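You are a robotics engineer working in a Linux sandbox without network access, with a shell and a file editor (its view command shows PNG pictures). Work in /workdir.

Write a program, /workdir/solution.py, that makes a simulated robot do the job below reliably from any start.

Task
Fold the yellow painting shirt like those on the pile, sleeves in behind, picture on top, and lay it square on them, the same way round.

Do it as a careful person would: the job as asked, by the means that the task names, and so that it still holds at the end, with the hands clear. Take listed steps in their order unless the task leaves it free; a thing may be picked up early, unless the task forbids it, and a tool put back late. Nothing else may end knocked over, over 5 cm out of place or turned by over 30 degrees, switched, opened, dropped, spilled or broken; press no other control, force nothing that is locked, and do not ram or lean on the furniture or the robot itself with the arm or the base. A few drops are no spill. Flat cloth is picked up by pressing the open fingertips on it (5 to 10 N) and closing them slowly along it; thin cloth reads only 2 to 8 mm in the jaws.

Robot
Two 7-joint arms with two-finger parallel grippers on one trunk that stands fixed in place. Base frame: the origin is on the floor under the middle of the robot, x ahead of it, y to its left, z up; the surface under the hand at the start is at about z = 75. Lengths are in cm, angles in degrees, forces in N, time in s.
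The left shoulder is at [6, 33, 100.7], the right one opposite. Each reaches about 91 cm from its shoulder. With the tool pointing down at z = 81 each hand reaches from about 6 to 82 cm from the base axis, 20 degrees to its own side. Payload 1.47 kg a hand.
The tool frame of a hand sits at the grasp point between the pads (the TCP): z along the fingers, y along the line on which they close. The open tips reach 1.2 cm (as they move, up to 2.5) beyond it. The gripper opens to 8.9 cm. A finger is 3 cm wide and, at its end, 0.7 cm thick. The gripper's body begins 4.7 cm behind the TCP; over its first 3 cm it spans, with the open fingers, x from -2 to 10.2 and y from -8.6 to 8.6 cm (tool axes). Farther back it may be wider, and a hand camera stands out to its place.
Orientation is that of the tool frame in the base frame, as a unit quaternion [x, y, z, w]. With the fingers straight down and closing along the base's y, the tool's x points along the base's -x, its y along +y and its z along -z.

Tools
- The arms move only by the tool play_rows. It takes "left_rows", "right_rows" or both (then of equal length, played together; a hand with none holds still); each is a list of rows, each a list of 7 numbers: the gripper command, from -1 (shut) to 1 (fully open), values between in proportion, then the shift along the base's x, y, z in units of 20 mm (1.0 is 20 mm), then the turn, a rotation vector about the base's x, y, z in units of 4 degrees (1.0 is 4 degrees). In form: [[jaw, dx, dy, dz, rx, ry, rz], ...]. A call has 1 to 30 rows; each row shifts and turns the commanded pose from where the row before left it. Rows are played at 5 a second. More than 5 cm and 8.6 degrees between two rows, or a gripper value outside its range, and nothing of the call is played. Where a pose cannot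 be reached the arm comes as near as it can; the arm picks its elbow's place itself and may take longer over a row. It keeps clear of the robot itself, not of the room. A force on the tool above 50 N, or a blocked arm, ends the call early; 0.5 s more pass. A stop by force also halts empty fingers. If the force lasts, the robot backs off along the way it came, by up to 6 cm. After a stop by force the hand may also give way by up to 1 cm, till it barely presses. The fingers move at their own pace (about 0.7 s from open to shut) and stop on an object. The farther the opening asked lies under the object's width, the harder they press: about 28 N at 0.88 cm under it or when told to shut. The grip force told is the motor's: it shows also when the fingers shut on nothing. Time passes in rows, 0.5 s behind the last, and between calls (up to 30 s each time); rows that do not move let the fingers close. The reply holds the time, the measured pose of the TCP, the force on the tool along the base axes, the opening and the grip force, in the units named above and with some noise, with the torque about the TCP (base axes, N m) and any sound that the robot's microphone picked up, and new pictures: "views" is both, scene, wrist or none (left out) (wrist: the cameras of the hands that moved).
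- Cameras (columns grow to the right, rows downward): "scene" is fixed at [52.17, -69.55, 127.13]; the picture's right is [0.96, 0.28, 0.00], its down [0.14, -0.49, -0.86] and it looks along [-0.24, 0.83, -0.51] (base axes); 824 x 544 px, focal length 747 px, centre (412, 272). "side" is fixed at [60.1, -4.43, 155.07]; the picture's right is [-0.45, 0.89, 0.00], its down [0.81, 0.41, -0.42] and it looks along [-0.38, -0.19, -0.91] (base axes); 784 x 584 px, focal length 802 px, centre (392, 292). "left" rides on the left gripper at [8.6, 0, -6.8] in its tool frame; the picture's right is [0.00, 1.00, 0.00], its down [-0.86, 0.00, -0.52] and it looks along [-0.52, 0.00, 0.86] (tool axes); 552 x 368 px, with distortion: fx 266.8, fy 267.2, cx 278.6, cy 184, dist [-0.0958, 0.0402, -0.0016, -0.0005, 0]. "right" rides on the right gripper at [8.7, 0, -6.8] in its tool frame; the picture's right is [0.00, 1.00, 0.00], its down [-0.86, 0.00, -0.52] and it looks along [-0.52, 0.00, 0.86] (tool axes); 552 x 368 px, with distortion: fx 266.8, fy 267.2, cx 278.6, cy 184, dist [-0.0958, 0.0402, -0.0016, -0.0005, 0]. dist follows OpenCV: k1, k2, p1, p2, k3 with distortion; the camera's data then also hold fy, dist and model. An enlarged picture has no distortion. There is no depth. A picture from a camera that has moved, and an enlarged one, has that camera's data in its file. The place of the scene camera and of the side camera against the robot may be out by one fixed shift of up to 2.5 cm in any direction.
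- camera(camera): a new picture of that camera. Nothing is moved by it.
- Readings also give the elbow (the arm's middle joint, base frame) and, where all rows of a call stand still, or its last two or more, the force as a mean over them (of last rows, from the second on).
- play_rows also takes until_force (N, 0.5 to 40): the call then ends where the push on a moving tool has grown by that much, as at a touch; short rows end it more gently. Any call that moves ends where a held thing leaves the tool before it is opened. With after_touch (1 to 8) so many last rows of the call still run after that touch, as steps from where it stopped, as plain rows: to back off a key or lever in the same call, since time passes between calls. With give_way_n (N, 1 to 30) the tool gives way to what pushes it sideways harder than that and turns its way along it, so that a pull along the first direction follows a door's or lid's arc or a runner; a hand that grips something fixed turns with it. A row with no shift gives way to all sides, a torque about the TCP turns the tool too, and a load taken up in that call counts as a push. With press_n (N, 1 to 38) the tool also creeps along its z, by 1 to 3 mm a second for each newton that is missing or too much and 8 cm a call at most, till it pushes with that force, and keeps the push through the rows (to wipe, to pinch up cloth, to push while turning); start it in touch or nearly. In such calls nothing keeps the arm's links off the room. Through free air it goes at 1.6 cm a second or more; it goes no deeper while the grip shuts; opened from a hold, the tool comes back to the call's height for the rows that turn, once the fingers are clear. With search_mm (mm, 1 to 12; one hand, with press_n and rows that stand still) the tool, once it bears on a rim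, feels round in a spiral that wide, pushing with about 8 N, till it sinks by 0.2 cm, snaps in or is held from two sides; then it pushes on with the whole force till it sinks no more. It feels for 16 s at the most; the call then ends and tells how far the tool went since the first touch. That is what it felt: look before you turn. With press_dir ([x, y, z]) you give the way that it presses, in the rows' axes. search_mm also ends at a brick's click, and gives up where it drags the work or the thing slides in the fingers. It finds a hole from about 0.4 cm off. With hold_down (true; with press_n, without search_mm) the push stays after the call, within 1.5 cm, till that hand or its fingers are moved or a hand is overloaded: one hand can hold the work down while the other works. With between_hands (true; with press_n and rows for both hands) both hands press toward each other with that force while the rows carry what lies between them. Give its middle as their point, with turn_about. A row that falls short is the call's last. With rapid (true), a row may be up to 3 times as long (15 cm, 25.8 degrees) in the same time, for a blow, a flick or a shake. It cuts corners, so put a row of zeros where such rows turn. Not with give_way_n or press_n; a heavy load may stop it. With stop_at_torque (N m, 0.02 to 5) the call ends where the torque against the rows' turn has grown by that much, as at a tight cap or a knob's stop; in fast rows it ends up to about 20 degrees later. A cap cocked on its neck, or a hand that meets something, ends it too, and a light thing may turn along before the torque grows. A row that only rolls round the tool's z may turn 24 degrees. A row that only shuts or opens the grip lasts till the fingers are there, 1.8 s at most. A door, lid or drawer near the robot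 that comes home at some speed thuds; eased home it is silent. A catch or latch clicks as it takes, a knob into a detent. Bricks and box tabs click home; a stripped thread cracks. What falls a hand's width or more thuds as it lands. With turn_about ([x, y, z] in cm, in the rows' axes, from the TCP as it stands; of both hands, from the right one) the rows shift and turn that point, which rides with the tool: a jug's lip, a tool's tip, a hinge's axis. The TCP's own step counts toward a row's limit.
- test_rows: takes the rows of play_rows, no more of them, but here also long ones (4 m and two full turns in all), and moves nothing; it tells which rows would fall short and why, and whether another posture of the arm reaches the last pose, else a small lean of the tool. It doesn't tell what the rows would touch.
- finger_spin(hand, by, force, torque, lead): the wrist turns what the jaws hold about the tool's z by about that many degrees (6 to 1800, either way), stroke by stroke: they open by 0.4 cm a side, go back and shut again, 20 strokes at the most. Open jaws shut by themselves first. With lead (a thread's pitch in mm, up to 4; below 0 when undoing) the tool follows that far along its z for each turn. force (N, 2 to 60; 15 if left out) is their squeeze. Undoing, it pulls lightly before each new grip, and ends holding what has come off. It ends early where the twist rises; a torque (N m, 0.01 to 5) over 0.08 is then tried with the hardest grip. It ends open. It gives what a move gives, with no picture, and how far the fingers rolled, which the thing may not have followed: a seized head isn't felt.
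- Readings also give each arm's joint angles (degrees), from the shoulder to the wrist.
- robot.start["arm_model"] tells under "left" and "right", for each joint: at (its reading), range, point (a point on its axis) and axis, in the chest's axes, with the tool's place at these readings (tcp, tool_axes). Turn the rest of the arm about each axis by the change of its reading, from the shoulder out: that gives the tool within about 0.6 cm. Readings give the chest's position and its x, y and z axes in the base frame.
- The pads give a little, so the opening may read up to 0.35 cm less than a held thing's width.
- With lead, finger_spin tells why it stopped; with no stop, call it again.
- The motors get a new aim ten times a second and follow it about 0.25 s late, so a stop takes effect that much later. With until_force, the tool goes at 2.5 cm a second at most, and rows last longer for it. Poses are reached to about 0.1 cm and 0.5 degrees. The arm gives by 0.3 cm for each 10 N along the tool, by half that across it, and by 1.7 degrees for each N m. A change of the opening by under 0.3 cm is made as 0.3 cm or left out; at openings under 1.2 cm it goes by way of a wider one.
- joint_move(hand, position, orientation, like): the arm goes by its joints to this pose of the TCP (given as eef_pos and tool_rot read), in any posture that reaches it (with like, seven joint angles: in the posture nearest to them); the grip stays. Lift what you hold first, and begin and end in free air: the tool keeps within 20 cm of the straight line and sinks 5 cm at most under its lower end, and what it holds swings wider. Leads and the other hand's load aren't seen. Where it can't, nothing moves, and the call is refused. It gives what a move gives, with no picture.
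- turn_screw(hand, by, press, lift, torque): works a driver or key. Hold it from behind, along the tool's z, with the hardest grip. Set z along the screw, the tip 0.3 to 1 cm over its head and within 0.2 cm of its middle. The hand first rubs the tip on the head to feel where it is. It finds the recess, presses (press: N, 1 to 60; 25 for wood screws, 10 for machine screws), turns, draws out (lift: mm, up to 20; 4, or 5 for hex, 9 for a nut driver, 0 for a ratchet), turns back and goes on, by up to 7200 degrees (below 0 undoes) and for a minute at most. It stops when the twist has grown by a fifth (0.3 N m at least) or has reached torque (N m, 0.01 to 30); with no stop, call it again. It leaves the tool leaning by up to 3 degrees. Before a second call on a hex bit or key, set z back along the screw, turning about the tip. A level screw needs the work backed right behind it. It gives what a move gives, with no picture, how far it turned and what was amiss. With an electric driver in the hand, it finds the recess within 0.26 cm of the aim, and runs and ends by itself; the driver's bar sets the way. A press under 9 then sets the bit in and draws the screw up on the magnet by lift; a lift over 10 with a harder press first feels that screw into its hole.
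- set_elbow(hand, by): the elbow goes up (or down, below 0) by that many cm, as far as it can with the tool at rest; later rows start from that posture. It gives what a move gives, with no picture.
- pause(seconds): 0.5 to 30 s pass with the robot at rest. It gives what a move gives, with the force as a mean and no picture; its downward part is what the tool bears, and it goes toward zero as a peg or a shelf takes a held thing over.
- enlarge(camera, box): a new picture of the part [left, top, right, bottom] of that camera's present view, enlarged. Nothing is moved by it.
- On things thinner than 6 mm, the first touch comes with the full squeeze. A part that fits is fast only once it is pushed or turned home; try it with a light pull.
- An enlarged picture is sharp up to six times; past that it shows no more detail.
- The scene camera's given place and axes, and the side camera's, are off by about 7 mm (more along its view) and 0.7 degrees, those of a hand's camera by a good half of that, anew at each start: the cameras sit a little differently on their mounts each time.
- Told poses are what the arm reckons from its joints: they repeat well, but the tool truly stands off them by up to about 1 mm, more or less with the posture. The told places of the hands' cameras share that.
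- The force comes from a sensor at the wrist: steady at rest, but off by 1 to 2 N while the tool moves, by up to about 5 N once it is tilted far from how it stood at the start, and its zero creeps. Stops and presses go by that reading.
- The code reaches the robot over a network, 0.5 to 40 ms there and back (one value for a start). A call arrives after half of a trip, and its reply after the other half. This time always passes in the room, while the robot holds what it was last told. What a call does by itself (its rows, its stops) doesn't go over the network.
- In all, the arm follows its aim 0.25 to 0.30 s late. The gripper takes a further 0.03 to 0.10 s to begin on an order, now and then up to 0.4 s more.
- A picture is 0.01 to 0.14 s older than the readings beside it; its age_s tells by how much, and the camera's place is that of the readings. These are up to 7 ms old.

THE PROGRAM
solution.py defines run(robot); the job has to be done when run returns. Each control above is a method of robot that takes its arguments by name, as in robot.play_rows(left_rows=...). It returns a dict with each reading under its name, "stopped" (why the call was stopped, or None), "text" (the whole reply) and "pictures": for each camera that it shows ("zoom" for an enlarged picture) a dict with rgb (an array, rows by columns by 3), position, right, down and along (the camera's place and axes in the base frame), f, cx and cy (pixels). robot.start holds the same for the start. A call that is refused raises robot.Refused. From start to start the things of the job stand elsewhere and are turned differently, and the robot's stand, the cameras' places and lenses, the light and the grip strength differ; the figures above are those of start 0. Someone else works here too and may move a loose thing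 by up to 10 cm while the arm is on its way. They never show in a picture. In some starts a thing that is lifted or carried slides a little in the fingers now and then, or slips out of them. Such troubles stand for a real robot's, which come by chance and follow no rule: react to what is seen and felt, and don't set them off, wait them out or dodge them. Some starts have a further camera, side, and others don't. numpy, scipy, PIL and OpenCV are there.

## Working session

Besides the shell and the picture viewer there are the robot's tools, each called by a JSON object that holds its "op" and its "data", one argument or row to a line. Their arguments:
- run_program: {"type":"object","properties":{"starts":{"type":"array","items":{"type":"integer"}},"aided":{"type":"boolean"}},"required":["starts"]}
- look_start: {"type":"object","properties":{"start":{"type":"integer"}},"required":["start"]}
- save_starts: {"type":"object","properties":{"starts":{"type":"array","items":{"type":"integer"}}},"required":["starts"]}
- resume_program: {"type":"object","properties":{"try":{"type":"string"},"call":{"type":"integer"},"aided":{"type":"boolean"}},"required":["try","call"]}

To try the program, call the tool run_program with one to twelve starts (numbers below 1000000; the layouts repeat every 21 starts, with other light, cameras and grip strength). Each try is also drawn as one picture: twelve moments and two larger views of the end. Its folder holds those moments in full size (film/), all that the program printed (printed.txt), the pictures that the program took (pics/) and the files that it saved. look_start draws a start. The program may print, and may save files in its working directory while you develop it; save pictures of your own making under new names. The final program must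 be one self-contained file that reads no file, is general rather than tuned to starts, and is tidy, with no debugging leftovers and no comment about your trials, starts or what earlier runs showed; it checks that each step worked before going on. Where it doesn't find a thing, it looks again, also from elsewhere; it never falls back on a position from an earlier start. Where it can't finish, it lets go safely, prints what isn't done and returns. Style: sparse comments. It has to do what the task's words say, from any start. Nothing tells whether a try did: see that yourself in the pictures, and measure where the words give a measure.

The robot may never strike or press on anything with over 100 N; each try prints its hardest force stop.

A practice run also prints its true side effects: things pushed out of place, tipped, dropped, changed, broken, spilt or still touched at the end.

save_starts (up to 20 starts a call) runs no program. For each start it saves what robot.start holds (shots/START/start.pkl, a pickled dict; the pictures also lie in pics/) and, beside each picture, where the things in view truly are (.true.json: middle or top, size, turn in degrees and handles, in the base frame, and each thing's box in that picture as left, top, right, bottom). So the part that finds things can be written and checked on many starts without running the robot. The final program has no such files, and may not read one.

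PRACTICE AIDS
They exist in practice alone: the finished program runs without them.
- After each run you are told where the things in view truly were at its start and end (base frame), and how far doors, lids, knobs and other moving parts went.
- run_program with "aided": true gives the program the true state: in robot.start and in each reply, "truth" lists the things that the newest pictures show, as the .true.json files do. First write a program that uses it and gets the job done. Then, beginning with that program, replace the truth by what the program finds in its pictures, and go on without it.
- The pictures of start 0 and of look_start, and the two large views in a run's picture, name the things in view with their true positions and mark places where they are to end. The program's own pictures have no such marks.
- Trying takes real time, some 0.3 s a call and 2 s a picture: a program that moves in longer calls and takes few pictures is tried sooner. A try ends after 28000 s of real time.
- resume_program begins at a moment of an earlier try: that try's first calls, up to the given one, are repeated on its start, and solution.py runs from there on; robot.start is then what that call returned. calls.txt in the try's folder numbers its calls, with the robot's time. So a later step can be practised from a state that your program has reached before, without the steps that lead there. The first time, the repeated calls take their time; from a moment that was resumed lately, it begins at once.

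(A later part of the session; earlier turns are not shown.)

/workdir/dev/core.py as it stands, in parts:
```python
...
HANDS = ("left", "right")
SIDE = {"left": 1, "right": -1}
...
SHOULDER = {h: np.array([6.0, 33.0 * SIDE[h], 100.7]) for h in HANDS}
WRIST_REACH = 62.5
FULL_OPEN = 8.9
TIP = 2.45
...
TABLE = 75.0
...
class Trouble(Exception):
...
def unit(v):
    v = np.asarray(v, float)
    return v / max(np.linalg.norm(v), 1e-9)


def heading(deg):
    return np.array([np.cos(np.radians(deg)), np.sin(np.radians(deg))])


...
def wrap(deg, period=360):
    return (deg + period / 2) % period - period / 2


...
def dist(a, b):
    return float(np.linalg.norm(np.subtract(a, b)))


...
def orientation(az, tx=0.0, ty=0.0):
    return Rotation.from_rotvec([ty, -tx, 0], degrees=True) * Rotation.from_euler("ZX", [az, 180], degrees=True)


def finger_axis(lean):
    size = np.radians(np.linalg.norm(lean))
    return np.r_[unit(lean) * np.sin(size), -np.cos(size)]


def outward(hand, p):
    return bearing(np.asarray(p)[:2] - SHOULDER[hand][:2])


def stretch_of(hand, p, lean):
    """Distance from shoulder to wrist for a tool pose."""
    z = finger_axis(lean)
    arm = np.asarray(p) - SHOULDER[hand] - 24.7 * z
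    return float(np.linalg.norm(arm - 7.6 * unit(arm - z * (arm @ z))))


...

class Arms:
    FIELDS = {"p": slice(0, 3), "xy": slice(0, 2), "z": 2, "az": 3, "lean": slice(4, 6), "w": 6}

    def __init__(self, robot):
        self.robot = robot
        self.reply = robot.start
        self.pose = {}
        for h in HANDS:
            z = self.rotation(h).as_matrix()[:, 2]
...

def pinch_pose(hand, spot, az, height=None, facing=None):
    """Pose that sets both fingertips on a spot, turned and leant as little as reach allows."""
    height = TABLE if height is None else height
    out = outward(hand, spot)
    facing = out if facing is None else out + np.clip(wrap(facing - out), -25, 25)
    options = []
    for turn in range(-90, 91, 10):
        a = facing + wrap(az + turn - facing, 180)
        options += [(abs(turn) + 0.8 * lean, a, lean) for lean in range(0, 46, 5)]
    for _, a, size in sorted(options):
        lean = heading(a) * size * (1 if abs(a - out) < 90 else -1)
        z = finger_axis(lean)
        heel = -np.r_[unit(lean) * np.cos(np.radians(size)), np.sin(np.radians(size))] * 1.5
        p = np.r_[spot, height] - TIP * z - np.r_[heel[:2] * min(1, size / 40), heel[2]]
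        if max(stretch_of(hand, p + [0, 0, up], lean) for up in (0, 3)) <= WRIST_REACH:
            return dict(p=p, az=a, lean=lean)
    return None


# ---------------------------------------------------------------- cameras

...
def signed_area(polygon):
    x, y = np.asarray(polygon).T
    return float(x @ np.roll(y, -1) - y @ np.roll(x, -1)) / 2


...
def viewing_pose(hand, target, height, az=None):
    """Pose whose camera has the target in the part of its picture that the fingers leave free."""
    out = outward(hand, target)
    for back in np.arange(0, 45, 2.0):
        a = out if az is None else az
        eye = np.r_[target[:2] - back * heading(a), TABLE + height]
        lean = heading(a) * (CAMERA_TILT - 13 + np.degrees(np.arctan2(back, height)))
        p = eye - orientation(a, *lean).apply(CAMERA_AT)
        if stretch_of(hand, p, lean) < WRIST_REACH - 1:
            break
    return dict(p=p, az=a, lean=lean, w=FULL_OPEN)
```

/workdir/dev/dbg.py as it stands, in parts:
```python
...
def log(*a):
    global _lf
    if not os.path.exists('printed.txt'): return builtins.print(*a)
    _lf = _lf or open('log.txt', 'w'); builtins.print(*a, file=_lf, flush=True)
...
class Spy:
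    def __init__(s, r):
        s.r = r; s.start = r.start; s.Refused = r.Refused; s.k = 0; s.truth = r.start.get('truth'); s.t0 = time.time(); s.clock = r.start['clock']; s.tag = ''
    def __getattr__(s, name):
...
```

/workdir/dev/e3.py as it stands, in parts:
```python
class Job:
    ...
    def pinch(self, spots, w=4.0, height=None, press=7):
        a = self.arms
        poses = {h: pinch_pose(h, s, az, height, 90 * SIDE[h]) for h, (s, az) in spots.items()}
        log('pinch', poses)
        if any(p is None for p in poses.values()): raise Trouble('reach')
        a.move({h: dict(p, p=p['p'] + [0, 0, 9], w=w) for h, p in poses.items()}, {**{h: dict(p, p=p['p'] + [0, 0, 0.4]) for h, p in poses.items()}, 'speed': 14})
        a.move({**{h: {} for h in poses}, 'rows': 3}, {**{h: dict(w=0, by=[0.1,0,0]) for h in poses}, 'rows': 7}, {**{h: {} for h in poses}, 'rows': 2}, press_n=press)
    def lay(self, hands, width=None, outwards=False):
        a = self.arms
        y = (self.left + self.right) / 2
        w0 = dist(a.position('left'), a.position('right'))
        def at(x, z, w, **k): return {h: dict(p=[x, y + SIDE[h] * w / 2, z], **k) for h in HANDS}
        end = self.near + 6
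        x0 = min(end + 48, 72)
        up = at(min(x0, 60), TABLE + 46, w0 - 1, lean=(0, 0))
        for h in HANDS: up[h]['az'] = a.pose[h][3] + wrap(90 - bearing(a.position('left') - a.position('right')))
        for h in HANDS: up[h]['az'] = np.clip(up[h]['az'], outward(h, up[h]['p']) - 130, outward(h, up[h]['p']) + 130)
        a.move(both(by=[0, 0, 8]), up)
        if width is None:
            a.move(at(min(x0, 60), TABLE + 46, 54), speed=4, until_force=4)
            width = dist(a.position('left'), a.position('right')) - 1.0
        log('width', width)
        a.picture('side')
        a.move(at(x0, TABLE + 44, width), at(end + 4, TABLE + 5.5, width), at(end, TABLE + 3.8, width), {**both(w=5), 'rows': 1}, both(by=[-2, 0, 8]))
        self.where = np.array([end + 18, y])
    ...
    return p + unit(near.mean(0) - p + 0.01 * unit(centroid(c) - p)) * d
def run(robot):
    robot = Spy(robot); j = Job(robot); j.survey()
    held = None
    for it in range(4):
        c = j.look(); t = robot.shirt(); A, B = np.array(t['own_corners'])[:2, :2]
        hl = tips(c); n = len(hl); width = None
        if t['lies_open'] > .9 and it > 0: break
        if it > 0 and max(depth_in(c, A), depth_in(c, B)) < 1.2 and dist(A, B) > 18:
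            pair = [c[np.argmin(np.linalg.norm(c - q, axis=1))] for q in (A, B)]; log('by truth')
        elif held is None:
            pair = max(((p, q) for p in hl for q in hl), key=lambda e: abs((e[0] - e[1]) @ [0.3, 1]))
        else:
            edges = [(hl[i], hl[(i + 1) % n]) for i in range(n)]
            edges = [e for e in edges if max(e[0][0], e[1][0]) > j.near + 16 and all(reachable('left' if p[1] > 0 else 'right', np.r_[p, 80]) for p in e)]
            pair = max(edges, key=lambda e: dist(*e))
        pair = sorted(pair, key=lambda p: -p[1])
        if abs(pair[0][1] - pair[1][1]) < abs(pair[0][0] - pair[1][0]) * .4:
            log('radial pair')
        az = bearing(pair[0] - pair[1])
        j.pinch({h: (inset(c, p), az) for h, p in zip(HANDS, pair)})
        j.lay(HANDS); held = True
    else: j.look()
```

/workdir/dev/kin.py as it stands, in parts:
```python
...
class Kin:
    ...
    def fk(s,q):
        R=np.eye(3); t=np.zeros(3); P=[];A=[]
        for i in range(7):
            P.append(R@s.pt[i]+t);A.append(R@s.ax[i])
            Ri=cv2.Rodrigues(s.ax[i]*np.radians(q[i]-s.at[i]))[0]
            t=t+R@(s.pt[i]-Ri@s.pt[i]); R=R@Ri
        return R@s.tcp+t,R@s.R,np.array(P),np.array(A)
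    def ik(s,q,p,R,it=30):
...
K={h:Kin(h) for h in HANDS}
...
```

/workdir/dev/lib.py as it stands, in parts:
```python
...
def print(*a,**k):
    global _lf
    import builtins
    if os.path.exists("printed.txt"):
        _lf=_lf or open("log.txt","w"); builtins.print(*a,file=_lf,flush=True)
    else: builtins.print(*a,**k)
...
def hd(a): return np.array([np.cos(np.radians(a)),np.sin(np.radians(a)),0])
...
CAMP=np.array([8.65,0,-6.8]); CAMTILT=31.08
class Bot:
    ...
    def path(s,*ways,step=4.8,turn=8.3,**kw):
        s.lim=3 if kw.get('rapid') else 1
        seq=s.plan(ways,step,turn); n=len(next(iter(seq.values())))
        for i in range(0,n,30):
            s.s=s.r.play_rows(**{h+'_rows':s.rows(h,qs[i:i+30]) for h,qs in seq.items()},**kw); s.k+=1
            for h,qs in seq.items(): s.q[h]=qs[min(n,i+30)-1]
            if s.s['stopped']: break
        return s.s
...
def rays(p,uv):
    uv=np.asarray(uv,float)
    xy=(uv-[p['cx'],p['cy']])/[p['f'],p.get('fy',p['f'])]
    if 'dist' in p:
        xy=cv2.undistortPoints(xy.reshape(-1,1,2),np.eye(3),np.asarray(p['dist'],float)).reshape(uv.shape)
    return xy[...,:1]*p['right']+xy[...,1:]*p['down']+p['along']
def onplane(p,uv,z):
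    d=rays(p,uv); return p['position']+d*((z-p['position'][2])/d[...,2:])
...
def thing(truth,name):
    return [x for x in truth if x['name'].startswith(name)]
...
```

{"op": "run_program", "data": {
  "starts": [0,1,5,7,8,9,11,17,19,20],
  "aided": true
}}

```text
start 0: the program crashed; ended at 5 s after 1 calls; force stops 0; side effects: none; picture: runs/007_start0/film.png
truly, at the start (base frame, cm): yellow painting shirt middle [46.1, -20.8, 77.6], its own corners (two of the hem, then the upper outer ends) [[47.7, -21.8, 75.1], [45.5, -15.5, 75.1], [44.0, -11.5, 75.5], [51.2, -29.3, 75.1]], the middle of its top edge [48.2, -9.5, 75.1], 24% lying open; folded painting shirt middle [36.0, -58.2, 78.1], turned -95.0 degrees; folded painting shirt middle [37.0, -58.3, 76.0], turned -98.0 degrees
truly, at the end (base frame, cm): yellow painting shirt middle [46.1, -20.8, 77.6], its own corners (two of the hem, then the upper outer ends) [[47.7, -21.8, 75.1], [45.5, -15.5, 75.1], [44.0, -11.5, 75.5], [51.2, -29.3, 75.1]], the middle of its top edge [48.2, -9.5, 75.1], 24% lying open
Traceback (most recent call last):
  File "solution.py", line 424, in run
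    robot = Spy(robot); j = Job(robot); j.survey()
                                        ~~~~~~~~^^
  File "solution.py", line 361, in survey
    a.move({h: viewing_pose(h, spots[h], 68) for h in HANDS})
    ~~~~~~^^^^^^^^^^^^^^^^^^^^^^^^^^^^^^^^^^^^^^^^^^^^^^^^^^^
  File "solution.py", line 157, in move
    self.reply = self.robot.play_rows(**rows, **options)
                 ~~~~~~~~~~~~~~~~~~~~^^^^^^^^^^^^^^^^^^^
  File "solution.py", line 333, in g
    e = f" e={np.linalg.norm(np.array(s.last[h+'_eef_pos']) + 2*np.sum(kw[h+'_rows'],0)[1:4] - d[h+'_eef_pos']):.1f}"
                                      ~~~~~~^^^^^^^^^^^^^^
TypeError: 'function' object is not subscriptable

start 1: the program crashed; ended at 5 s after 1 calls; force stops 0; side effects: none; picture: runs/007_start1/film.png
truly, at the start (base frame, cm): yellow painting shirt middle [50.0, -8.1, 77.6], its own corners (two of the hem, then the upper outer ends) [[51.8, -8.5, 75.1], [47.6, -3.3, 75.1], [44.9, 0.0, 75.5], [57.5, -14.4, 75.1]], the middle of its top edge [48.3, 3.3, 75.1], 24% lying open; folded painting shirt middle [37.6, -41.8, 78.1], turned -69.0 degrees; folded painting shirt middle [38.4, -40.9, 76.0], turned -72.0 degrees
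truly, at the end (base frame, cm): yellow painting shirt middle [50.0, -8.1, 77.6], its own corners (two of the hem, then the upper outer ends) [[51.8, -8.5, 75.1], [47.6, -3.3, 75.1], [44.9, 0.0, 75.5], [57.5, -14.4, 75.1]], the middle of its top edge [48.3, 3.3, 75.1], 24% lying open
Traceback (most recent call last):
  File "solution.py", line 424, in run
    robot = Spy(robot); j = Job(robot); j.survey()
                                        ~~~~~~~~^^
  File "solution.py", line 361, in survey
    a.move({h: viewing_pose(h, spots[h], 68) for h in HANDS})
    ~~~~~~^^^^^^^^^^^^^^^^^^^^^^^^^^^^^^^^^^^^^^^^^^^^^^^^^^^
  File "solution.py", line 157, in move
    self.reply = self.robot.play_rows(**rows, **options)
                 ~~~~~~~~~~~~~~~~~~~~^^^^^^^^^^^^^^^^^^^
  File "solution.py", line 333, in g
    e = f" e={np.linalg.norm(np.array(s.last[h+'_eef_pos']) + 2*np.sum(kw[h+'_rows'],0)[1:4] - d[h+'_eef_pos']):.1f}"
                                      ~~~~~~^^^^^^^^^^^^^^
TypeError: 'function' object is not subscriptable

start 5: the program crashed; ended at 5 s after 1 calls; force stops 0; side effects: none; picture: runs/007_start5/film.png
truly, at the start (base frame, cm): yellow painting shirt middle [57.0, -15.6, 77.6], its own corners (two of the hem, then the upper outer ends) [[58.7, -16.5, 75.1], [55.8, -10.4, 75.1], [54.0, -6.6, 75.5], [62.9, -23.6, 75.1]], the middle of its top edge [58.0, -4.2, 75.1], 24% lying open; folded painting shirt middle [41.9, -52.3, 78.1], turned -77.0 degrees; folded painting shirt middle [42.9, -51.0, 76.0], turned -79.0 degrees
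truly, at the end (base frame, cm): yellow painting shirt middle [57.0, -15.6, 77.6], its own corners (two of the hem, then the upper outer ends) [[58.7, -16.5, 75.1], [55.8, -10.4, 75.1], [54.0, -6.6, 75.5], [62.9, -23.6, 75.1]], the middle of its top edge [58.0, -4.2, 75.1], 24% lying open
Traceback (most recent call last):
  File "solution.py", line 424, in run
    robot = Spy(robot); j = Job(robot); j.survey()
                                        ~~~~~~~~^^
  File "solution.py", line 361, in survey
    a.move({h: viewing_pose(h, spots[h], 68) for h in HANDS})
    ~~~~~~^^^^^^^^^^^^^^^^^^^^^^^^^^^^^^^^^^^^^^^^^^^^^^^^^^^
  File "solution.py", line 157, in move
    self.reply = self.robot.play_rows(**rows, **options)
                 ~~~~~~~~~~~~~~~~~~~~^^^^^^^^^^^^^^^^^^^
  File "solution.py", line 333, in g
    e = f" e={np.linalg.norm(np.array(s.last[h+'_eef_pos']) + 2*np.sum(kw[h+'_rows'],0)[1:4] - d[h+'_eef_pos']):.1f}"
                                      ~~~~~~^^^^^^^^^^^^^^
TypeError: 'function' object is not subscriptable

start 7: the program crashed; ended at 5 s after 1 calls; force stops 0; side effects: none; picture: runs/007_start7/film.png
truly, at the start (base frame, cm): yellow painting shirt middle [51.5, 2.8, 77.6], its own corners (two of the hem, then the upper outer ends) [[53.2, 2.1, 75.1], [50.0, 7.9, 75.1], [47.9, 11.6, 75.5], [57.9, -4.8, 75.1]], the middle of its top edge [51.8, 14.3, 75.1], 24% lying open; folded painting shirt middle [45.2, -34.8, 78.1], turned -83.0 degrees; folded painting shirt middle [46.4, -33.9, 76.0], turned -85.0 degrees
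truly, at the end (base frame, cm): yellow painting shirt middle [51.5, 2.8, 77.6], its own corners (two of the hem, then the upper outer ends) [[53.2, 2.1, 75.1], [50.0, 7.9, 75.1], [47.9, 11.6, 75.5], [57.9, -4.8, 75.1]], the middle of its top edge [51.8, 14.3, 75.1], 24% lying open
Traceback (most recent call last):
  File "solution.py", line 424, in run
    robot = Spy(robot); j = Job(robot); j.survey()
                                        ~~~~~~~~^^
  File "solution.py", line 361, in survey
    a.move({h: viewing_pose(h, spots[h], 68) for h in HANDS})
    ~~~~~~^^^^^^^^^^^^^^^^^^^^^^^^^^^^^^^^^^^^^^^^^^^^^^^^^^^
  File "solution.py", line 157, in move
    self.reply = self.robot.play_rows(**rows, **options)
                 ~~~~~~~~~~~~~~~~~~~~^^^^^^^^^^^^^^^^^^^
  File "solution.py", line 333, in g
    e = f" e={np.linalg.norm(np.array(s.last[h+'_eef_pos']) + 2*np.sum(kw[h+'_rows'],0)[1:4] - d[h+'_eef_pos']):.1f}"
                                      ~~~~~~^^^^^^^^^^^^^^
TypeError: 'function' object is not subscriptable

start 8: the program crashed; ended at 2 s after 1 calls; force stops 0; side effects: none; picture: runs/007_start8/film.png
truly, at the start (base frame, cm): yellow painting shirt middle [38.5, -8.7, 77.6], its own corners (two of the hem, then the upper outer ends) [[39.9, -10.1, 75.1], [39.1, -3.4, 75.1], [38.5, 0.8, 75.5], [41.7, -18.1, 75.1]], the middle of its top edge [43.1, 1.8, 75.1], 24% lying open; folded painting shirt middle [48.8, -54.3, 78.1], turned -96.0 degrees; folded painting shirt middle [49.8, -54.6, 76.0], turned -99.0 degrees
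truly, at the end (base frame, cm): yellow painting shirt middle [38.5, -8.7, 77.6], its own corners (two of the hem, then the upper outer ends) [[39.9, -10.1, 75.1], [39.1, -3.4, 75.1], [38.5, 0.8, 75.5], [41.7, -18.1, 75.1]], the middle of its top edge [43.1, 1.8, 75.1], 24% lying open; folded painting shirt middle [48.8, -54.3, 78.1], turned -96.0 degrees; folded painting shirt middle [49.8, -54.6, 76.0], turned -99.0 degrees
Traceback (most recent call last):
  File "solution.py", line 424, in run
    robot = Spy(robot); j = Job(robot); j.survey()
                                        ~~~~~~~~^^
  File "solution.py", line 361, in survey
    a.move({h: viewing_pose(h, spots[h], 68) for h in HANDS})
    ~~~~~~^^^^^^^^^^^^^^^^^^^^^^^^^^^^^^^^^^^^^^^^^^^^^^^^^^^
  File "solution.py", line 157, in move
    self.reply = self.robot.play_rows(**rows, **options)
                 ~~~~~~~~~~~~~~~~~~~~^^^^^^^^^^^^^^^^^^^
  File "solution.py", line 333, in g
    e = f" e={np.linalg.norm(np.array(s.last[h+'_eef_pos']) + 2*np.sum(kw[h+'_rows'],0)[1:4] - d[h+'_eef_pos']):.1f}"
                                      ~~~~~~^^^^^^^^^^^^^^
TypeError: 'function' object is not subscriptable

start 9: the program crashed; ended at 5 s after 1 calls; force stops 0; side effects: none; picture: runs/007_start9/film.png
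truly, at the start (base frame, cm): yellow painting shirt middle [48.9, 2.9, 77.6], its own corners (two of the hem, then the upper outer ends) [[50.8, 3.0, 75.1], [45.3, 6.8, 75.1], [41.9, 9.2, 75.5], [58.0, -1.1, 75.1]], the middle of its top edge [44.2, 13.3, 75.1], 24% lying open; folded painting shirt middle [44.8, -38.0, 78.1], turned -102.0 degrees; folded painting shirt middle [45.8, -38.1, 76.0], turned -105.0 degrees
truly, at the end (base frame, cm): yellow painting shirt middle [48.9, 2.9, 77.6], its own corners (two of the hem, then the upper outer ends) [[50.8, 3.0, 75.1], [45.3, 6.8, 75.1], [41.9, 9.2, 75.5], [58.0, -1.1, 75.1]], the middle of its top edge [44.2, 13.3, 75.1], 24% lying open
Traceback (most recent call last):
  File "solution.py", line 424, in run
    robot = Spy(robot); j = Job(robot); j.survey()
                                        ~~~~~~~~^^
  File "solution.py", line 361, in survey
    a.move({h: viewing_pose(h, spots[h], 68) for h in HANDS})
    ~~~~~~^^^^^^^^^^^^^^^^^^^^^^^^^^^^^^^^^^^^^^^^^^^^^^^^^^^
  File "solution.py", line 157, in move
    self.reply = self.robot.play_rows(**rows, **options)
                 ~~~~~~~~~~~~~~~~~~~~^^^^^^^^^^^^^^^^^^^
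  File "solution.py", line 333, in g
    e = f" e={np.linalg.norm(np.array(s.last[h+'_eef_pos']) + 2*np.sum(kw[h+'_rows'],0)[1:4] - d[h+'_eef_pos']):.1f}"
                                      ~~~~~~^^^^^^^^^^^^^^
TypeError: 'function' object is not subscriptable

start 11: the program crashed; ended at 5 s after 1 calls; force stops 0; side effects: none; picture: runs/007_start11/film.png
truly, at the start (base frame, cm): yellow painting shirt middle [59.0, 11.9, 77.6], its own corners (two of the hem, then the upper outer ends) [[60.9, 12.0, 75.1], [55.5, 16.0, 75.1], [52.2, 18.5, 75.5], [67.9, 7.6, 75.1]], the middle of its top edge [54.6, 22.5, 75.1], 24% lying open; folded painting shirt middle [62.6, -22.8, 78.1], turned -106.0 degrees; folded painting shirt middle [63.5, -22.7, 76.0], turned -108.0 degrees
truly, at the end (base frame, cm): yellow painting shirt middle [59.0, 11.9, 77.6], its own corners (two of the hem, then the upper outer ends) [[60.9, 12.0, 75.1], [55.5, 16.0, 75.1], [52.2, 18.5, 75.5], [67.9, 7.6, 75.1]], the middle of its top edge [54.6, 22.5, 75.1], 24% lying open
Traceback (most recent call last):
  File "solution.py", line 424, in run
    robot = Spy(robot); j = Job(robot); j.survey()
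                                        ~~~~~~~~^^
  File "solution.py", line 361, in survey
    a.move({h: viewing_pose(h, spots[h], 68) for h in HANDS})
    ~~~~~~^^^^^^^^^^^^^^^^^^^^^^^^^^^^^^^^^^^^^^^^^^^^^^^^^^^
  File "solution.py", line 157, in move
    self.reply = self.robot.play_rows(**rows, **options)
                 ~~~~~~~~~~~~~~~~~~~~^^^^^^^^^^^^^^^^^^^
  File "solution.py", line 333, in g
    e = f" e={np.linalg.norm(np.array(s.last[h+'_eef_pos']) + 2*np.sum(kw[h+'_rows'],0)[1:4] - d[h+'_eef_pos']):.1f}"
                                      ~~~~~~^^^^^^^^^^^^^^
TypeError: 'function' object is not subscriptable

start 17: the program crashed; ended at 5 s after 1 calls; force stops 0; side effects: none; picture: runs/007_start17/film.png
truly, at the start (base frame, cm): yellow painting shirt middle [54.3, -10.6, 77.6], its own corners (two of the hem, then the upper outer ends) [[56.0, -11.2, 75.1], [52.5, -5.5, 75.1], [50.3, -1.9, 75.5], [61.0, -17.8, 75.1]], the middle of its top edge [54.0, 0.9, 75.1], 24% lying open; folded painting shirt middle [48.2, -43.4, 78.1], turned -82.0 degrees; folded painting shirt middle [49.4, -42.4, 76.0], turned -85.0 degrees
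truly, at the end (base frame, cm): yellow painting shirt middle [54.3, -10.6, 77.6], its own corners (two of the hem, then the upper outer ends) [[56.0, -11.2, 75.1], [52.5, -5.5, 75.1], [50.3, -1.9, 75.5], [61.0, -17.8, 75.1]], the middle of its top edge [54.0, 0.9, 75.1], 24% lying open
Traceback (most recent call last):
  File "solution.py", line 424, in run
    robot = Spy(robot); j = Job(robot); j.survey()
                                        ~~~~~~~~^^
  File "solution.py", line 361, in survey
    a.move({h: viewing_pose(h, spots[h], 68) for h in HANDS})
    ~~~~~~^^^^^^^^^^^^^^^^^^^^^^^^^^^^^^^^^^^^^^^^^^^^^^^^^^^
  File "solution.py", line 157, in move
    self.reply = self.robot.play_rows(**rows, **options)
                 ~~~~~~~~~~~~~~~~~~~~^^^^^^^^^^^^^^^^^^^
  File "solution.py", line 333, in g
    e = f" e={np.linalg.norm(np.array(s.last[h+'_eef_pos']) + 2*np.sum(kw[h+'_rows'],0)[1:4] - d[h+'_eef_pos']):.1f}"
                                      ~~~~~~^^^^^^^^^^^^^^
TypeError: 'function' object is not subscriptable

start 19: the program crashed; ended at 5 s after 1 calls; force stops 0; side effects: none; picture: runs/007_start19/film.png
truly, at the start (base frame, cm): yellow painting shirt middle [49.5, -11.5, 77.6], its own corners (two of the hem, then the upper outer ends) [[51.2, -12.2, 75.1], [48.0, -6.4, 75.1], [46.0, -2.7, 75.5], [55.8, -19.1, 75.1]], the middle of its top edge [49.9, 0.0, 75.1], 24% lying open; folded painting shirt middle [37.9, -39.9, 78.1], turned -86.0 degrees; folded painting shirt middle [39.1, -39.2, 76.0], turned -88.0 degrees
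truly, at the end (base frame, cm): yellow painting shirt middle [49.5, -11.5, 77.6], its own corners (two of the hem, then the upper outer ends) [[51.2, -12.2, 75.1], [48.0, -6.4, 75.1], [46.0, -2.7, 75.5], [55.8, -19.1, 75.1]], the middle of its top edge [49.9, 0.0, 75.1], 24% lying open
Traceback (most recent call last):
  File "solution.py", line 424, in run
    robot = Spy(robot); j = Job(robot); j.survey()
                                        ~~~~~~~~^^
  File "solution.py", line 361, in survey
    a.move({h: viewing_pose(h, spots[h], 68) for h in HANDS})
    ~~~~~~^^^^^^^^^^^^^^^^^^^^^^^^^^^^^^^^^^^^^^^^^^^^^^^^^^^
  File "solution.py", line 157, in move
    self.reply = self.robot.play_rows(**rows, **options)
                 ~~~~~~~~~~~~~~~~~~~~^^^^^^^^^^^^^^^^^^^
  File "solution.py", line 333, in g
    e = f" e={np.linalg.norm(np.array(s.last[h+'_eef_pos']) + 2*np.sum(kw[h+'_rows'],0)[1:4] - d[h+'_eef_pos']):.1f}"
                                      ~~~~~~^^^^^^^^^^^^^^
TypeError: 'function' object is not subscriptable

start 20: the program crashed; ended at 5 s after 1 calls; force stops 0; side effects: none; picture: runs/007_start20/film.png
truly, at the start (base frame, cm): yellow painting shirt middle [45.9, 4.6, 77.6], its own corners (two of the hem, then the upper outer ends) [[47.5, 3.6, 75.1], [45.3, 9.9, 75.1], [44.0, 13.9, 75.5], [50.8, -4.0, 75.1]], the middle of its top edge [48.3, 15.8, 75.1], 24% lying open; folded painting shirt middle [46.5, -22.1, 78.1], turned -59.0 degrees; folded painting shirt middle [47.0, -21.6, 76.0], turned -61.0 degrees
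truly, at the end (base frame, cm): yellow painting shirt middle [45.9, 4.6, 77.6], its own corners (two of the hem, then the upper outer ends) [[47.5, 3.6, 75.1], [45.3, 9.9, 75.1], [44.0, 13.9, 75.5], [50.8, -4.0, 75.1]], the middle of its top edge [48.3, 15.8, 75.1], 24% lying open
Traceback (most recent call last):
  File "solution.py", line 424, in run
    robot = Spy(robot); j = Job(robot); j.survey()
                                        ~~~~~~~~^^
  File "solution.py", line 361, in survey
    a.move({h: viewing_pose(h, spots[h], 68) for h in HANDS})
    ~~~~~~^^^^^^^^^^^^^^^^^^^^^^^^^^^^^^^^^^^^^^^^^^^^^^^^^^^
  File "solution.py", line 157, in move
    self.reply = self.robot.play_rows(**rows, **options)
                 ~~~~~~~~~~~~~~~~~~~~^^^^^^^^^^^^^^^^^^^
  File "solution.py", line 333, in g
    e = f" e={np.linalg.norm(np.array(s.last[h+'_eef_pos']) + 2*np.sum(kw[h+'_rows'],0)[1:4] - d[h+'_eef_pos']):.1f}"
                                      ~~~~~~^^^^^^^^^^^^^^
TypeError: 'function' object is not subscriptable
```

```bash
cd /workdir; sed -i "s/s.clock = r.start\['clock'\]; s.tag = ''/s.clock = r.start['clock']; s.last = r.start/" dev/dbg.py
cat >> dev/dbg.py <<'E'
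def guarded(f):
    def run(robot):
        import traceback
        try: f(Spy(robot))
        except Exception as e:
            log(traceback.format_exc()); builtins.print('EXC', repr(e)[:100])
    return run
E
cat > dev/mock.py <<'E'
import sys, os, json, glob, importlib.util
sys.path.insert(0,'/workdir/dev')
from kin import *
class Refused(Exception): pass
TEE=np.array([(15.5,0),(15.5,26),(19,24.5),(24,33),(14,39),(6,42),(0,40.5),(-6,42),(-14,39),(-24,33),(-19,24.5),(-15.5,26),(-15.5,0)],float)
class Mock:
    Refused=Refused
    def __init__(s,n,table=None):
        s.start=pickle.load(open(f'/workdir/shots/{n}/start.pkl','rb')); th={}
        for f in glob.glob(f'/workdir/shots/{n}/pics/*.true.json')+glob.glob(f'/workdir/shots/{(n+21)%42 if (n+21)%42<40 else n}/pics/*.true.json'):
            for t in json.load(open(f))['things']: th[(t['name'],t['centre'][2])]=t
        s.things=list(th.values()); s.start['truth']=s.things
        s.q={h:np.array(s.start[h+'_joint angles']) for h in HANDS}; s.w={h:8.9 for h in HANDS}; s.t=0
        sh=thing(s.things,'yellow')[0]; s.cloth=np.array(sh['corners'])[:,:2]; s.pink=None
        s.pile=max(thing(s.things,'folded'),key=lambda t:t['centre'][2])
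        T=json.load(open('/workdir/dev/tables.json')); s.table=T[n%21]
    def state(s,**k):
        d=dict(clock=s.t,stopped=None,text='',pictures={},truth=s.things,**k)
        for h in HANDS:
            p,R,_,_=K[h].fk(s.q[h]); d.update({h+'_eef_pos':p.tolist(),h+'_tool_rot':Rot.from_matrix(R).as_quat().tolist(),h+'_force':[0,0,0],h+'_gripper_width':max(.3,s.w[h]),h+'_gripper_force':20 if s.w[h]<.3 else 0,h+'_joint angles':s.q[h].tolist()})
        return d
    def play_rows(s,left_rows=None,right_rows=None,**k):
        lim=3 if k.get('rapid') else 1
        for h,rows in(('left',left_rows),('right',right_rows)):
            if rows is None: continue
            assert 1<=len(rows)<=30
            p,R,_,_=K[h].fk(s.q[h]); R=Rot.from_matrix(R); worst=0
            for r in rows:
                r=np.array(r); assert abs(r[0])<=1 and np.linalg.norm(r[1:4])<=2.5*lim and np.linalg.norm(r[4:])<=2.15*lim
                p=p+2*r[1:4]; R=Rot.from_rotvec(4*r[4:],degrees=True)*R; s.q[h],e=K[h].ik(s.q[h],p,R); s.w[h]=(r[0]+1)*4.45; worst=max(worst,e)
            if worst>.6: print(f'!!! {h} short by {worst:.1f} -> {p} {np.round(s.q[h])}')
            n=len(rows)
        if left_rows and right_rows: assert len(left_rows)==len(right_rows)
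        s.t+=n*.2+.5
        d=s.state()
        if k.get('until_force'): d['stopped']='force'
        return d
    def pause(s,seconds): s.t+=seconds; return s.state()
    def cam(s,c,box=None):
        if c in HANDS:
            p,R,_,_=K[c].fk(s.q[c]); C=R@np.array([[0,1,0],[-.8565,0,-.5162],[-.5162,0,.8565]]).T
            pic=dict(position=p+R@CAMP,right=C[:,0],down=C[:,1],along=C[:,2],f=267.,cx=276.,cy=184.)
        else: pic={k:v for k,v in s.start['pictures'][c].items()}
        if box is not None:
            z=min(552/(box[2]-box[0]),368/(box[3]-box[1])); pic.update(f=pic['f']*z,cx=276-((box[0]+box[2])/2-pic['cx'])*z,cy=184-((box[1]+box[3])/2-pic['cy'])*z)
        im=np.full((368,552,3),(150,150,140),np.uint8); uv=np.stack(np.meshgrid(np.arange(552),np.arange(368)),-1)
        def paint(poly,z,col):
            X=onplane(pic,uv,z); m=np.zeros((800,1200),np.uint8); cv2.fillPoly(m,[np.round((np.array(poly)+[0,120])[:,::-1]*5).astype(np.int32)],255)
            im[(cv2.remap(m,((X[...,1]+120)*5).astype(np.float32),(X[...,0]*5).astype(np.float32),1)>127)&(rays(pic,uv)[...,2]<0)]=col
        x0,x1,y0,y1=s.table; paint([(x0,y0),(x1,y0),(x1,y1),(x0,y1)],75,(120,146,124)); paint(s.cloth,75.3,(190,160,76))
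        if s.pink is not None: paint(s.pink,75.3,(215,148,130))
        c0=np.array(s.pile['centre'][:2]); u=hd(s.pile['yaw']+90)[:2]; v=hd(s.pile['yaw']+180)[:2]
        paint([c0+u*a+v*b for a,b in[(-11.4,-9.4),(10,-9.4),(11.4,-5),(10.3,0),(11.4,5),(10,9.4),(-11.4,9.4)]],79.2,(190,160,76))
        paint([c0+u*(-6+5*np.cos(t))+v*3.8*np.sin(t) for t in np.arange(0,6.3,.3)],79.2,(215,148,130))
        pic['rgb']=np.clip(im+np.random.randn(368,552,3)*2,0,255).astype(np.uint8); return pic
    def camera(s,camera): return dict(s.state(),pictures={camera:s.cam(camera)})
    def enlarge(s,camera,box): return dict(s.state(),pictures={'zoom':s.cam(camera,box)})
    def flat(s,c,az,face=False):
        u=hd(az)[:2]; v=hd(az-90)[:2]; f=lambda P:np.array(c)+P[:,:1]*v+(P[:,1:]-21)*u
        s.cloth=f(TEE); t=thing(s.things,'yellow')[0]; t['own_corners']=np.c_[s.cloth[[0,-1,3,-4]],[75]*4].tolist()
        s.pink=f(np.array([(4,21),(4,31),(-4,31),(-4,21.)])) if face else None
def load(f='/workdir/solution.py'):
    sp=importlib.util.spec_from_file_location('sol',f); m=importlib.util.module_from_spec(sp); sp.loader.exec_module(m); return m
if __name__=='__main__':
    m=load()
    for n in map(int,sys.argv[1:]):
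        os.makedirs(f'/tmp/mock/0_start{n}',exist_ok=True); os.chdir(f'/tmp/mock/0_start{n}'); print('=====',n); m.run(Mock(n))
E
python3 - <<'E'
import json
near=[20,19,34,34,30,23,30,30,18,18,36,28,36,35,40,30,35,27,31,20,20]
left=[21,26,16,55,19,27,26,36,27,38,58,49,11,26,36,30,11,31,20,25,41]
json.dump([(n,n+65,l-96,l) for n,l in zip(near,left)],open('/workdir/dev/tables.json','w'))
E
sed -i 's/^def run(robot):/@guarded\ndef run(robot):/; s/robot = Spy(robot); //' dev/e3.py; cat dev/core.py dev/dbg.py dev/e3.py > solution.py; python3 dev/mock.py 7 | cut -c1-200 | head -16;  python3 dev/mock.py 0 1 5 8 9 11 17 19 20 | grep -E '^(==|!!|EXC)' | cut -c1-150 | uniq | head -40
```

```text
===== 7
#1 survey t=4.9(+4.9,22r) R=0 |l [ 46.   28.7 133.9] e=0.1 F[0 0 0] w=8.9 J[9,-10,-2,68,-1,104,0] |r [ 46.  -28.7 133.8] e=0.1 F[0 0 0] w=8.9 J[42,-12,-27,69,-8,104,6] 
table 30.0 36.0 -24.0
#4 look t=6.8(+1.9,7r) R=0 |l [ 44.7   6.2 131.7] e=0.0 F[0 0 0] w=8.9 J[22,-2,12,65,1,97,0] |r [ 33. -45. 113.] e=0.0 F[0 0 0] w=8.9 J[26,-42,-30,119,-20,98,24] 
LOOK 1 call 5 area 257 pink 0 (0.24, [[53.2, 2.1, 75.1], [50.0, 7.9, 75.1], [47.9, 11.6, 75.5], [57.9, -4.8, 75.1]], [51.8, 14.3, 75.1])
pinch {'left': {'p': array([54.4, 11.8, 77.5]), 'az': np.float64(60.46122444233826), 'lean': array([0., 0.])}, 'right': {'p': array([46. , -3.5, 77.5]), 'az': np.float64(60.461224442338256), 'lean': a
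#6 pinch t=10.7(+3.9,17r) R=1 |l [54.4 11.8 77.9] e=0.0 F[0 0 0] w=4.0 J[17,27,7,115,-5,39,87] |r [46.  -3.5 77.9] e=0.0 F[0 0 0] w=4.0 J[60,24,-24,122,16,37,-35] 
#7 pinch t=13.6(+2.9,12r) R=1 |l [54.5 11.8 77.9] e=0.0 F[0 0 0] w=0.3 J[17,27,7,115,-5,39,87] |r [46.  -3.5 77.9] e=0.0 F[0 0 0] w=0.3 J[60,24,-24,122,16,37,-36] 
#8 lay t=16.1(+2.5,10r) R=1 |l [ 60.   14.3 121. ] e=0.0 F[0 0 0] w=0.3 J[17,19,3,55,-1,95,109] |r [ 60.   -2.3 121. ] e=0.0 F[0 0 0] w=0.3 J[45,27,-28,48,15,91,-64] 
#9 lay t=21.4(+5.3,24r) R=1 |l [ 60.  33. 121.] e=0.0 F[0 0 0] w=0.3 J[1,10,-4,66,5,93,88] |r [ 60. -21. 121.] e=0.0 F[0 0 0] w=0.3 J[41,6,-34,77,10,81,-82] STOP force
width 52.99681518195822
#11 lay t=25.5(+4.1,18r) R=1 |l [34.  32.5 86.8] e=0.0 F[0 0 0] w=5.0 J[0,-40,-1,171,5,38,85] |r [ 34.  -20.5  86.8] e=0.0 F[0 0 0] w=5.0 J[32,-38,-13,174,-12,25,-58] 
#12 look t=29.0(+3.5,15r) R=1 |l [ 47.2   9.8 131.6] e=0.0 F[0 0 0] w=8.9 J[34,-2,-5,65,0,96,0] |r [ 33. -45. 113.] e=0.0 F[0 0 0] w=5.0 J[-8,-34,-10,120,-6,94,7] 
LOOK 2 call 13 area 259 pink 0 (0.24, [[53.2, 2.1, 75.1], [50.0, 7.9, 75.1], [47.9, 11.6, 75.5], [57.9, -4.8, 75.1]], [51.8, 14.3, 75.1])
pinch {'left': {'p': array([54.6, 11.9, 77.5]), 'az': np.float64(-74.35775724163275), 'lean': array([ 0., -0.])}, 'right': {'p': array([59.7, -5.5, 77.5]), 'az': np.float64(-74.35775724163274), 'lean'
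#14 pinch t=32.7(+3.7,16r) R=1 |l [54.6 11.9 77.9] e=0.0 F[0 0 0] w=4.0 J[30,27,-7,115,5,39,-54] |r [59.7 -5.5 77.9] e=0.0 F[0 0 0] w=4.0 J[12,41,19,94,-16,48,112] 
===== 0
!!! right short by 5.6 -> [ 24.  -40.3  86.8] [  5. -81. -41. 178. -40.  74. -86.]
!!! left short by 1.1 -> [ 33.  45. 113.] [  69.  -25.  -65.   97.  158.  -92. -151.]
!!! left short by 34.8 -> [ 50.5 -12.4  77.9] [ 172.  -88.  -90.   57.   91.  -91. -172.]
!!! left short by 14.7 -> [59.4 17.  77.8] [ 172.  -89.  -89.   57.   90.  -92. -172.]
!!! left short by 27.4 -> [ 60.    9.5 121. ] [ 169.  -52.  -70.   35.   95.  -92. -172.]
!!! left short by 24.2 -> [ 60.   13.2 121. ] [ 169.  -53.  -67.   35.   95.  -92. -172.]
!!! left short by 19.7 -> [24.  16.2 86.8] [ 149.  -71.  -64.  162.  107.  -85. -121.]
!!! right short by 5.3 -> [ 24.  -43.8  86.8] [-28. -62.  -8. 178.  -5.  57.  45.]
!!! left short by 0.8 -> [ 33.  45. 113.] [  68.  -24.  -65.   97.  159.  -92. -153.]
!!! left short by 34.8 -> [ 50.5 -12.4  77.9] [ 172.  -88.  -90.   57.   91.  -91. -172.]
!!! left short by 14.7 -> [59.4 17.  77.8] [ 172.  -89.  -89.   57.   90.  -92. -172.]
!!! left short by 27.4 -> [ 60.    9.5 121. ] [ 169.  -52.  -70.   35.   95.  -92. -172.]
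!!! left short by 24.2 -> [ 60.   13.2 121. ] [ 169.  -53.  -67.   35.   95.  -92. -172.]
!!! left short by 19.7 -> [24.  16.2 86.8] [ 149.  -71.  -64.  162.  107.  -85. -121.]
!!! right short by 5.2 -> [ 24.  -43.8  86.8] [-26. -62. -11. 178.  -8.  57.  47.]
!!! left short by 0.8 -> [ 33.  45. 113.] [  68.  -24.  -65.   97.  159.  -92. -153.]
!!! left short by 34.8 -> [ 50.5 -12.4  77.9] [ 172.  -88.  -90.   57.   91.  -91. -172.]
!!! left short by 14.7 -> [59.4 17.  77.8] [ 172.  -89.  -89.   57.   90.  -92. -172.]
!!! left short by 27.4 -> [ 60.    9.5 121. ] [ 169.  -52.  -70.   35.   95.  -92. -172.]
!!! left short by 24.2 -> [ 60.   13.2 121. ] [ 169.  -53.  -67.   35.   95.  -92. -172.]
!!! left short by 19.7 -> [24.  16.2 86.8] [ 149.  -71.  -64.  162.  107.  -85. -121.]
!!! right short by 5.1 -> [ 24.  -43.8  86.8] [-23. -63. -15. 178. -13.  57.  51.]
!!! left short by 0.8 -> [ 33.  45. 113.] [  68.  -24.  -65.   97.  159.  -92. -153.]
===== 1
!!! left short by 37.5 -> [23.  24.7 86.8] [-165. -113.    2.  169.  -22.  175.  -99.]
!!! right short by 19.9 -> [ 23.  -28.3  86.8] [   5. -103.   14.  178.   18.   83.  -87.]
!!! left short by 3.9 -> [51.5  1.5 77.9] [ -90. -113.   69.  103.  110.  114.  -69.]
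!!! left short by 46.1 -> [23.  24.7 86.8] [ 172. -113.   -6.  171.  -38.  170.   58.]
!!! right short by 26.1 -> [ 23.  -28.3  86.8] [ -26. -113.   46.  178.   55.  103.   64.]
!!! left short by 1.4 -> [ 33.  45. 113.] [128. -95. -12. 105. -50. 165. 104.]
!!! left short by 3.1 -> [ 60.    6.7 121. ] [170. -53. -67.  51. -79. 114. -39.]
!!! left short by 46.4 -> [23.  24.7 86.8] [-122. -113.    6.  173.   47.  167. -172.]
!!! right short by 26.6 -> [ 23.  -28.3  86.8] [  48. -113.  -47.  178.  -52.   99.  140.]
!!! left short by 3.9 -> [51.5  1.5 77.9] [ -90. -113.   69.  103.  110.  114.  -69.]
!!! left short by 46.1 -> [23.  24.7 86.8] [ 172. -113.   -6.  171.  -38.  170.   58.]
!!! right short by 26.7 -> [ 23.  -28.3  86.8] [-148. -113.    5.  168.   25.  171.  -38.]
!!! left short by 1.4 -> [ 33.  45. 113.] [128. -95. -12. 105. -50. 165. 104.]
===== 5
!!! left short by 5.8 -> [27.  19.3 86.8] [ 10. -71.  40. 178.  49.  51.  95.]
```

```bash
cd /workdir; python3 - <<'E'
s=open('dev/core.py').read()
a=s.index('def stretch_of'); b=s.index('class Arms')
s=s[:a]+'''def wrist_of(hand, p, lean):
    z = finger_axis(lean)
    arm = np.asarray(p) - SHOULDER[hand] - 24.7 * z
    return SHOULDER[hand] + arm - 7.6 * unit(arm - z * (arm @ z))


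def strain(hand, p, lean):
    """By how much a tool pose puts the wrist too far from the shoulder, or (below 0) too near."""
    span = dist(wrist_of(hand, p, lean), SHOULDER[hand])
    return span - np.clip(span, *WRIST_SPAN)


def within_reach(hand, pose):
    """The pose, leant out or in as far as the arm needs to get there."""
    pose = pose.copy()
    out = heading(outward(hand, pose))
    now = strain(hand, pose[:3], pose[4:6])
    while now and np.linalg.norm(pose[4:6]) < 85:
        lean = pose[4:6] + np.sign(now) * out
        then = strain(hand, pose[:3], lean)
        if abs(then) >= abs(now):
            break
        pose[4:6], now = lean, then
    return pose


def reachable(hand, p):
    return not strain(hand, p, within_reach(hand, np.r_[p, 0, 0, 0, 0.0])[4:6])


def arm_balls(hand, p, az, lean):
    """Centres and radii of balls that cover hand and forearm."""
    wrist = wrist_of(hand, p, lean)
    line = wrist - SHOULDER[hand]
    span = min(np.linalg.norm(line), 64.8)
    along = (span ** 2 + 29.8 ** 2 - 35.1 ** 2) / (2 * span)
    up = unit([0, 0, 1] - unit(line) * unit(line)[2])
    elbow = SHOULDER[hand] + unit(line) * along + up * np.sqrt(max(29.8 ** 2 - along ** 2, 0))
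    forearm = [np.r_[wrist + (elbow - wrist) * t, 6.5] for t in np.linspace(0, 1, 5)]
    return np.vstack([np.c_[p + orientation(az, *lean).apply(HAND_BALLS[:, :3]), HAND_BALLS[:, 3]], forearm])


def gap(balls, others):
    apart = np.linalg.norm(balls[:, None, :3] - others[:, :3], axis=2)
    return float(np.min(apart - balls[:, 3:] - others[:, 3]))


'''+s[b:]
a=s.index('def pinch_pose'); b=s.index('# ---------------------------------------------------------------- cameras')
s=s[:a]+'''def pinch_options(hand, spot, az, height, slack=90):
    """Poses that set both fingertips on a spot, with a cost for turning and leaning, cheapest first."""
    out = outward(hand, spot)
    options = []
    for turn in sorted(range(-180, 180, 15), key=lambda t: abs(wrap(t, 180))):
        off = wrap(az + turn - out)
        if abs(wrap(turn, 180)) > slack or abs(off) > 130:
            continue
        for size in (0, 8, -8, 15, -15, 22, -22, 29, -29, 36, -36, 43, -43):
            lean = heading(out + off) * size
            heel = 1.5 * np.r_[unit(lean) * np.cos(np.radians(size)) * min(1, abs(size) / 40), np.sin(np.radians(abs(size)))]
            p = np.r_[spot, height] - TIP * finger_axis(lean) + heel
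            if size > -20 and not strain(hand, p, lean) and not strain(hand, p + [0, 0, 3], lean):
                cost = abs(wrap(turn, 180)) + 0.8 * abs(size) + 0.05 * abs(off - 30 * SIDE[hand])
                options.append((cost, dict(p=p, az=out + off, lean=lean)))
                break
    return sorted(options, key=lambda option: option[0])


def plan_pinch(spots, height=TABLE, slack=90):
    """Cost and poses for {hand: (spot, az)}, with the two arms clear of each other."""
    options = [[(cost, {h: pose}) for cost, pose in pinch_options(h, spot, az, height, slack)]
               for h, (spot, az) in spots.items()]
    if len(options) == 1:
        return options[0][0] if options[0] else (np.inf, None)
    for cost, poses in sorted(((a + b, {**p, **q}) for a, p in options[0] for b, q in options[1]), key=lambda o: o[0])[:120]:
        if gap(*[arm_balls(h, **pose) for h, pose in poses.items()]) > 2:
            return cost, poses
    return np.inf, None


'''+s[b:]
s=s.replace('WRIST_REACH = 62.5','''WRIST_SPAN = (25.0, 62.5)
HAND_BALLS = np.array([[0, 0, 0, 3], [0, 4.5, -5, 3], [0, -4.5, -5, 3], [8.7, 0, -7.5, 3], [-6, 0, -11, 3.5],
                       [0, 0, -10, 5.5], [0, 0, -18, 5.5], [0, 0, -26, 6.5]], float)''')
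s=s.replace("if stretch_of(hand, p, lean) < WRIST_REACH - 1:","if strain(hand, p, lean) <= 0:")
open('dev/core.py','w').write(s)
s=open('dev/e3.py').read()
s=s.replace("poses = {h: pinch_pose(h, s, az, height, 90 * SIDE[h]) for h, (s, az) in spots.items()}\n        log('pinch', poses)\n        if any(p is None for p in poses.values()): raise Trouble('reach')","_, poses = plan_pinch(spots)\n        if poses is None: raise Trouble('reach')\n        log('pinch', {h: (p['p'], round(p['az']), p['lean']) for h, p in poses.items()})")
s=s.replace("end = self.near + 6","end = max(self.near + 6, 32)")
s=s.replace("and all(reachable('left' if p[1] > 0 else 'right', np.r_[p, 80]) for p in e)]","and plan_pinch({h: (p, 90) for h, p in zip(HANDS, sorted(e, key=lambda p: -p[1]))})[1]]")
s=s.replace("max(e[0][0], e[1][0]) > j.near + 16","max(e[0][0], e[1][0]) > max(j.near, 26) + 16").replace("edges = [(hl[i], hl[(i + 1) % n]) for i in range(n)]","edges = [(hl[i], hl[(i + k) % n]) for i in range(n) for k in (1, 2) if k == 1 or abs(signed_area([hl[i], hl[(i + 1) % n], hl[(i + 2) % n]])) < 40]").replace("pair = max(edges, key=lambda e: dist(*e))","pair = max(edges or [(hl[np.argmax(hl[:, 1])], hl[np.argmin(hl[:, 1])])], key=lambda e: dist(*e))")
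open('dev/e3.py','w').write(s)
E
cat dev/core.py dev/dbg.py dev/e3.py > solution.py; python3 dev/mock.py 0 1 5 7 8 9 11 17 19 20 | grep -E '^(==|!!|EXC)' | cut -c1-150 | uniq | head -30
```

```text
===== 0
===== 1
===== 5
===== 7
===== 8
!!! right short by 51.2 -> [ 45.9 -28.7 133.9] [-135.  -54.   24.   64.   91.  147.  172.]
!!! right short by 25.6 -> [ 33.5 -11.8 131.8] [-113.  -62.    7.   71.   90.  161.  172.]
!!! right short by 2.7 -> [ 35.4 -13.2 131.8] [-114.  -61.   10.   70.   90.  159.  172.]
!!! right short by 3.2 -> [ 36.  -13.5 131.8] [-115.  -60.   12.   69.   90.  158.  172.]
!!! right short by 59.6 -> [ 42.9 -19.2  77.9] [-69. -97.  86. 142.  93.  91. 172.]
===== 9
!!! right short by 4.6 -> [ 60.   -2.7 121. ] [170. -42. -92.  53. -55.  98. 140.]
===== 11
!!! right short by 4.8 -> [69.6  7.5 78.3] [ 172.  -89. -100.   57.  -65.   59.  -40.]
!!! right short by 1.4 -> [71.3  4.7 78.3] [172. -92. -94.  54. -70.  63. -43.]
!!! right short by 8.2 -> [ 60.    8.6 121. ] [172. -46. -92.  55. -62.  85.  12.]
===== 17
===== 19
===== 20
```

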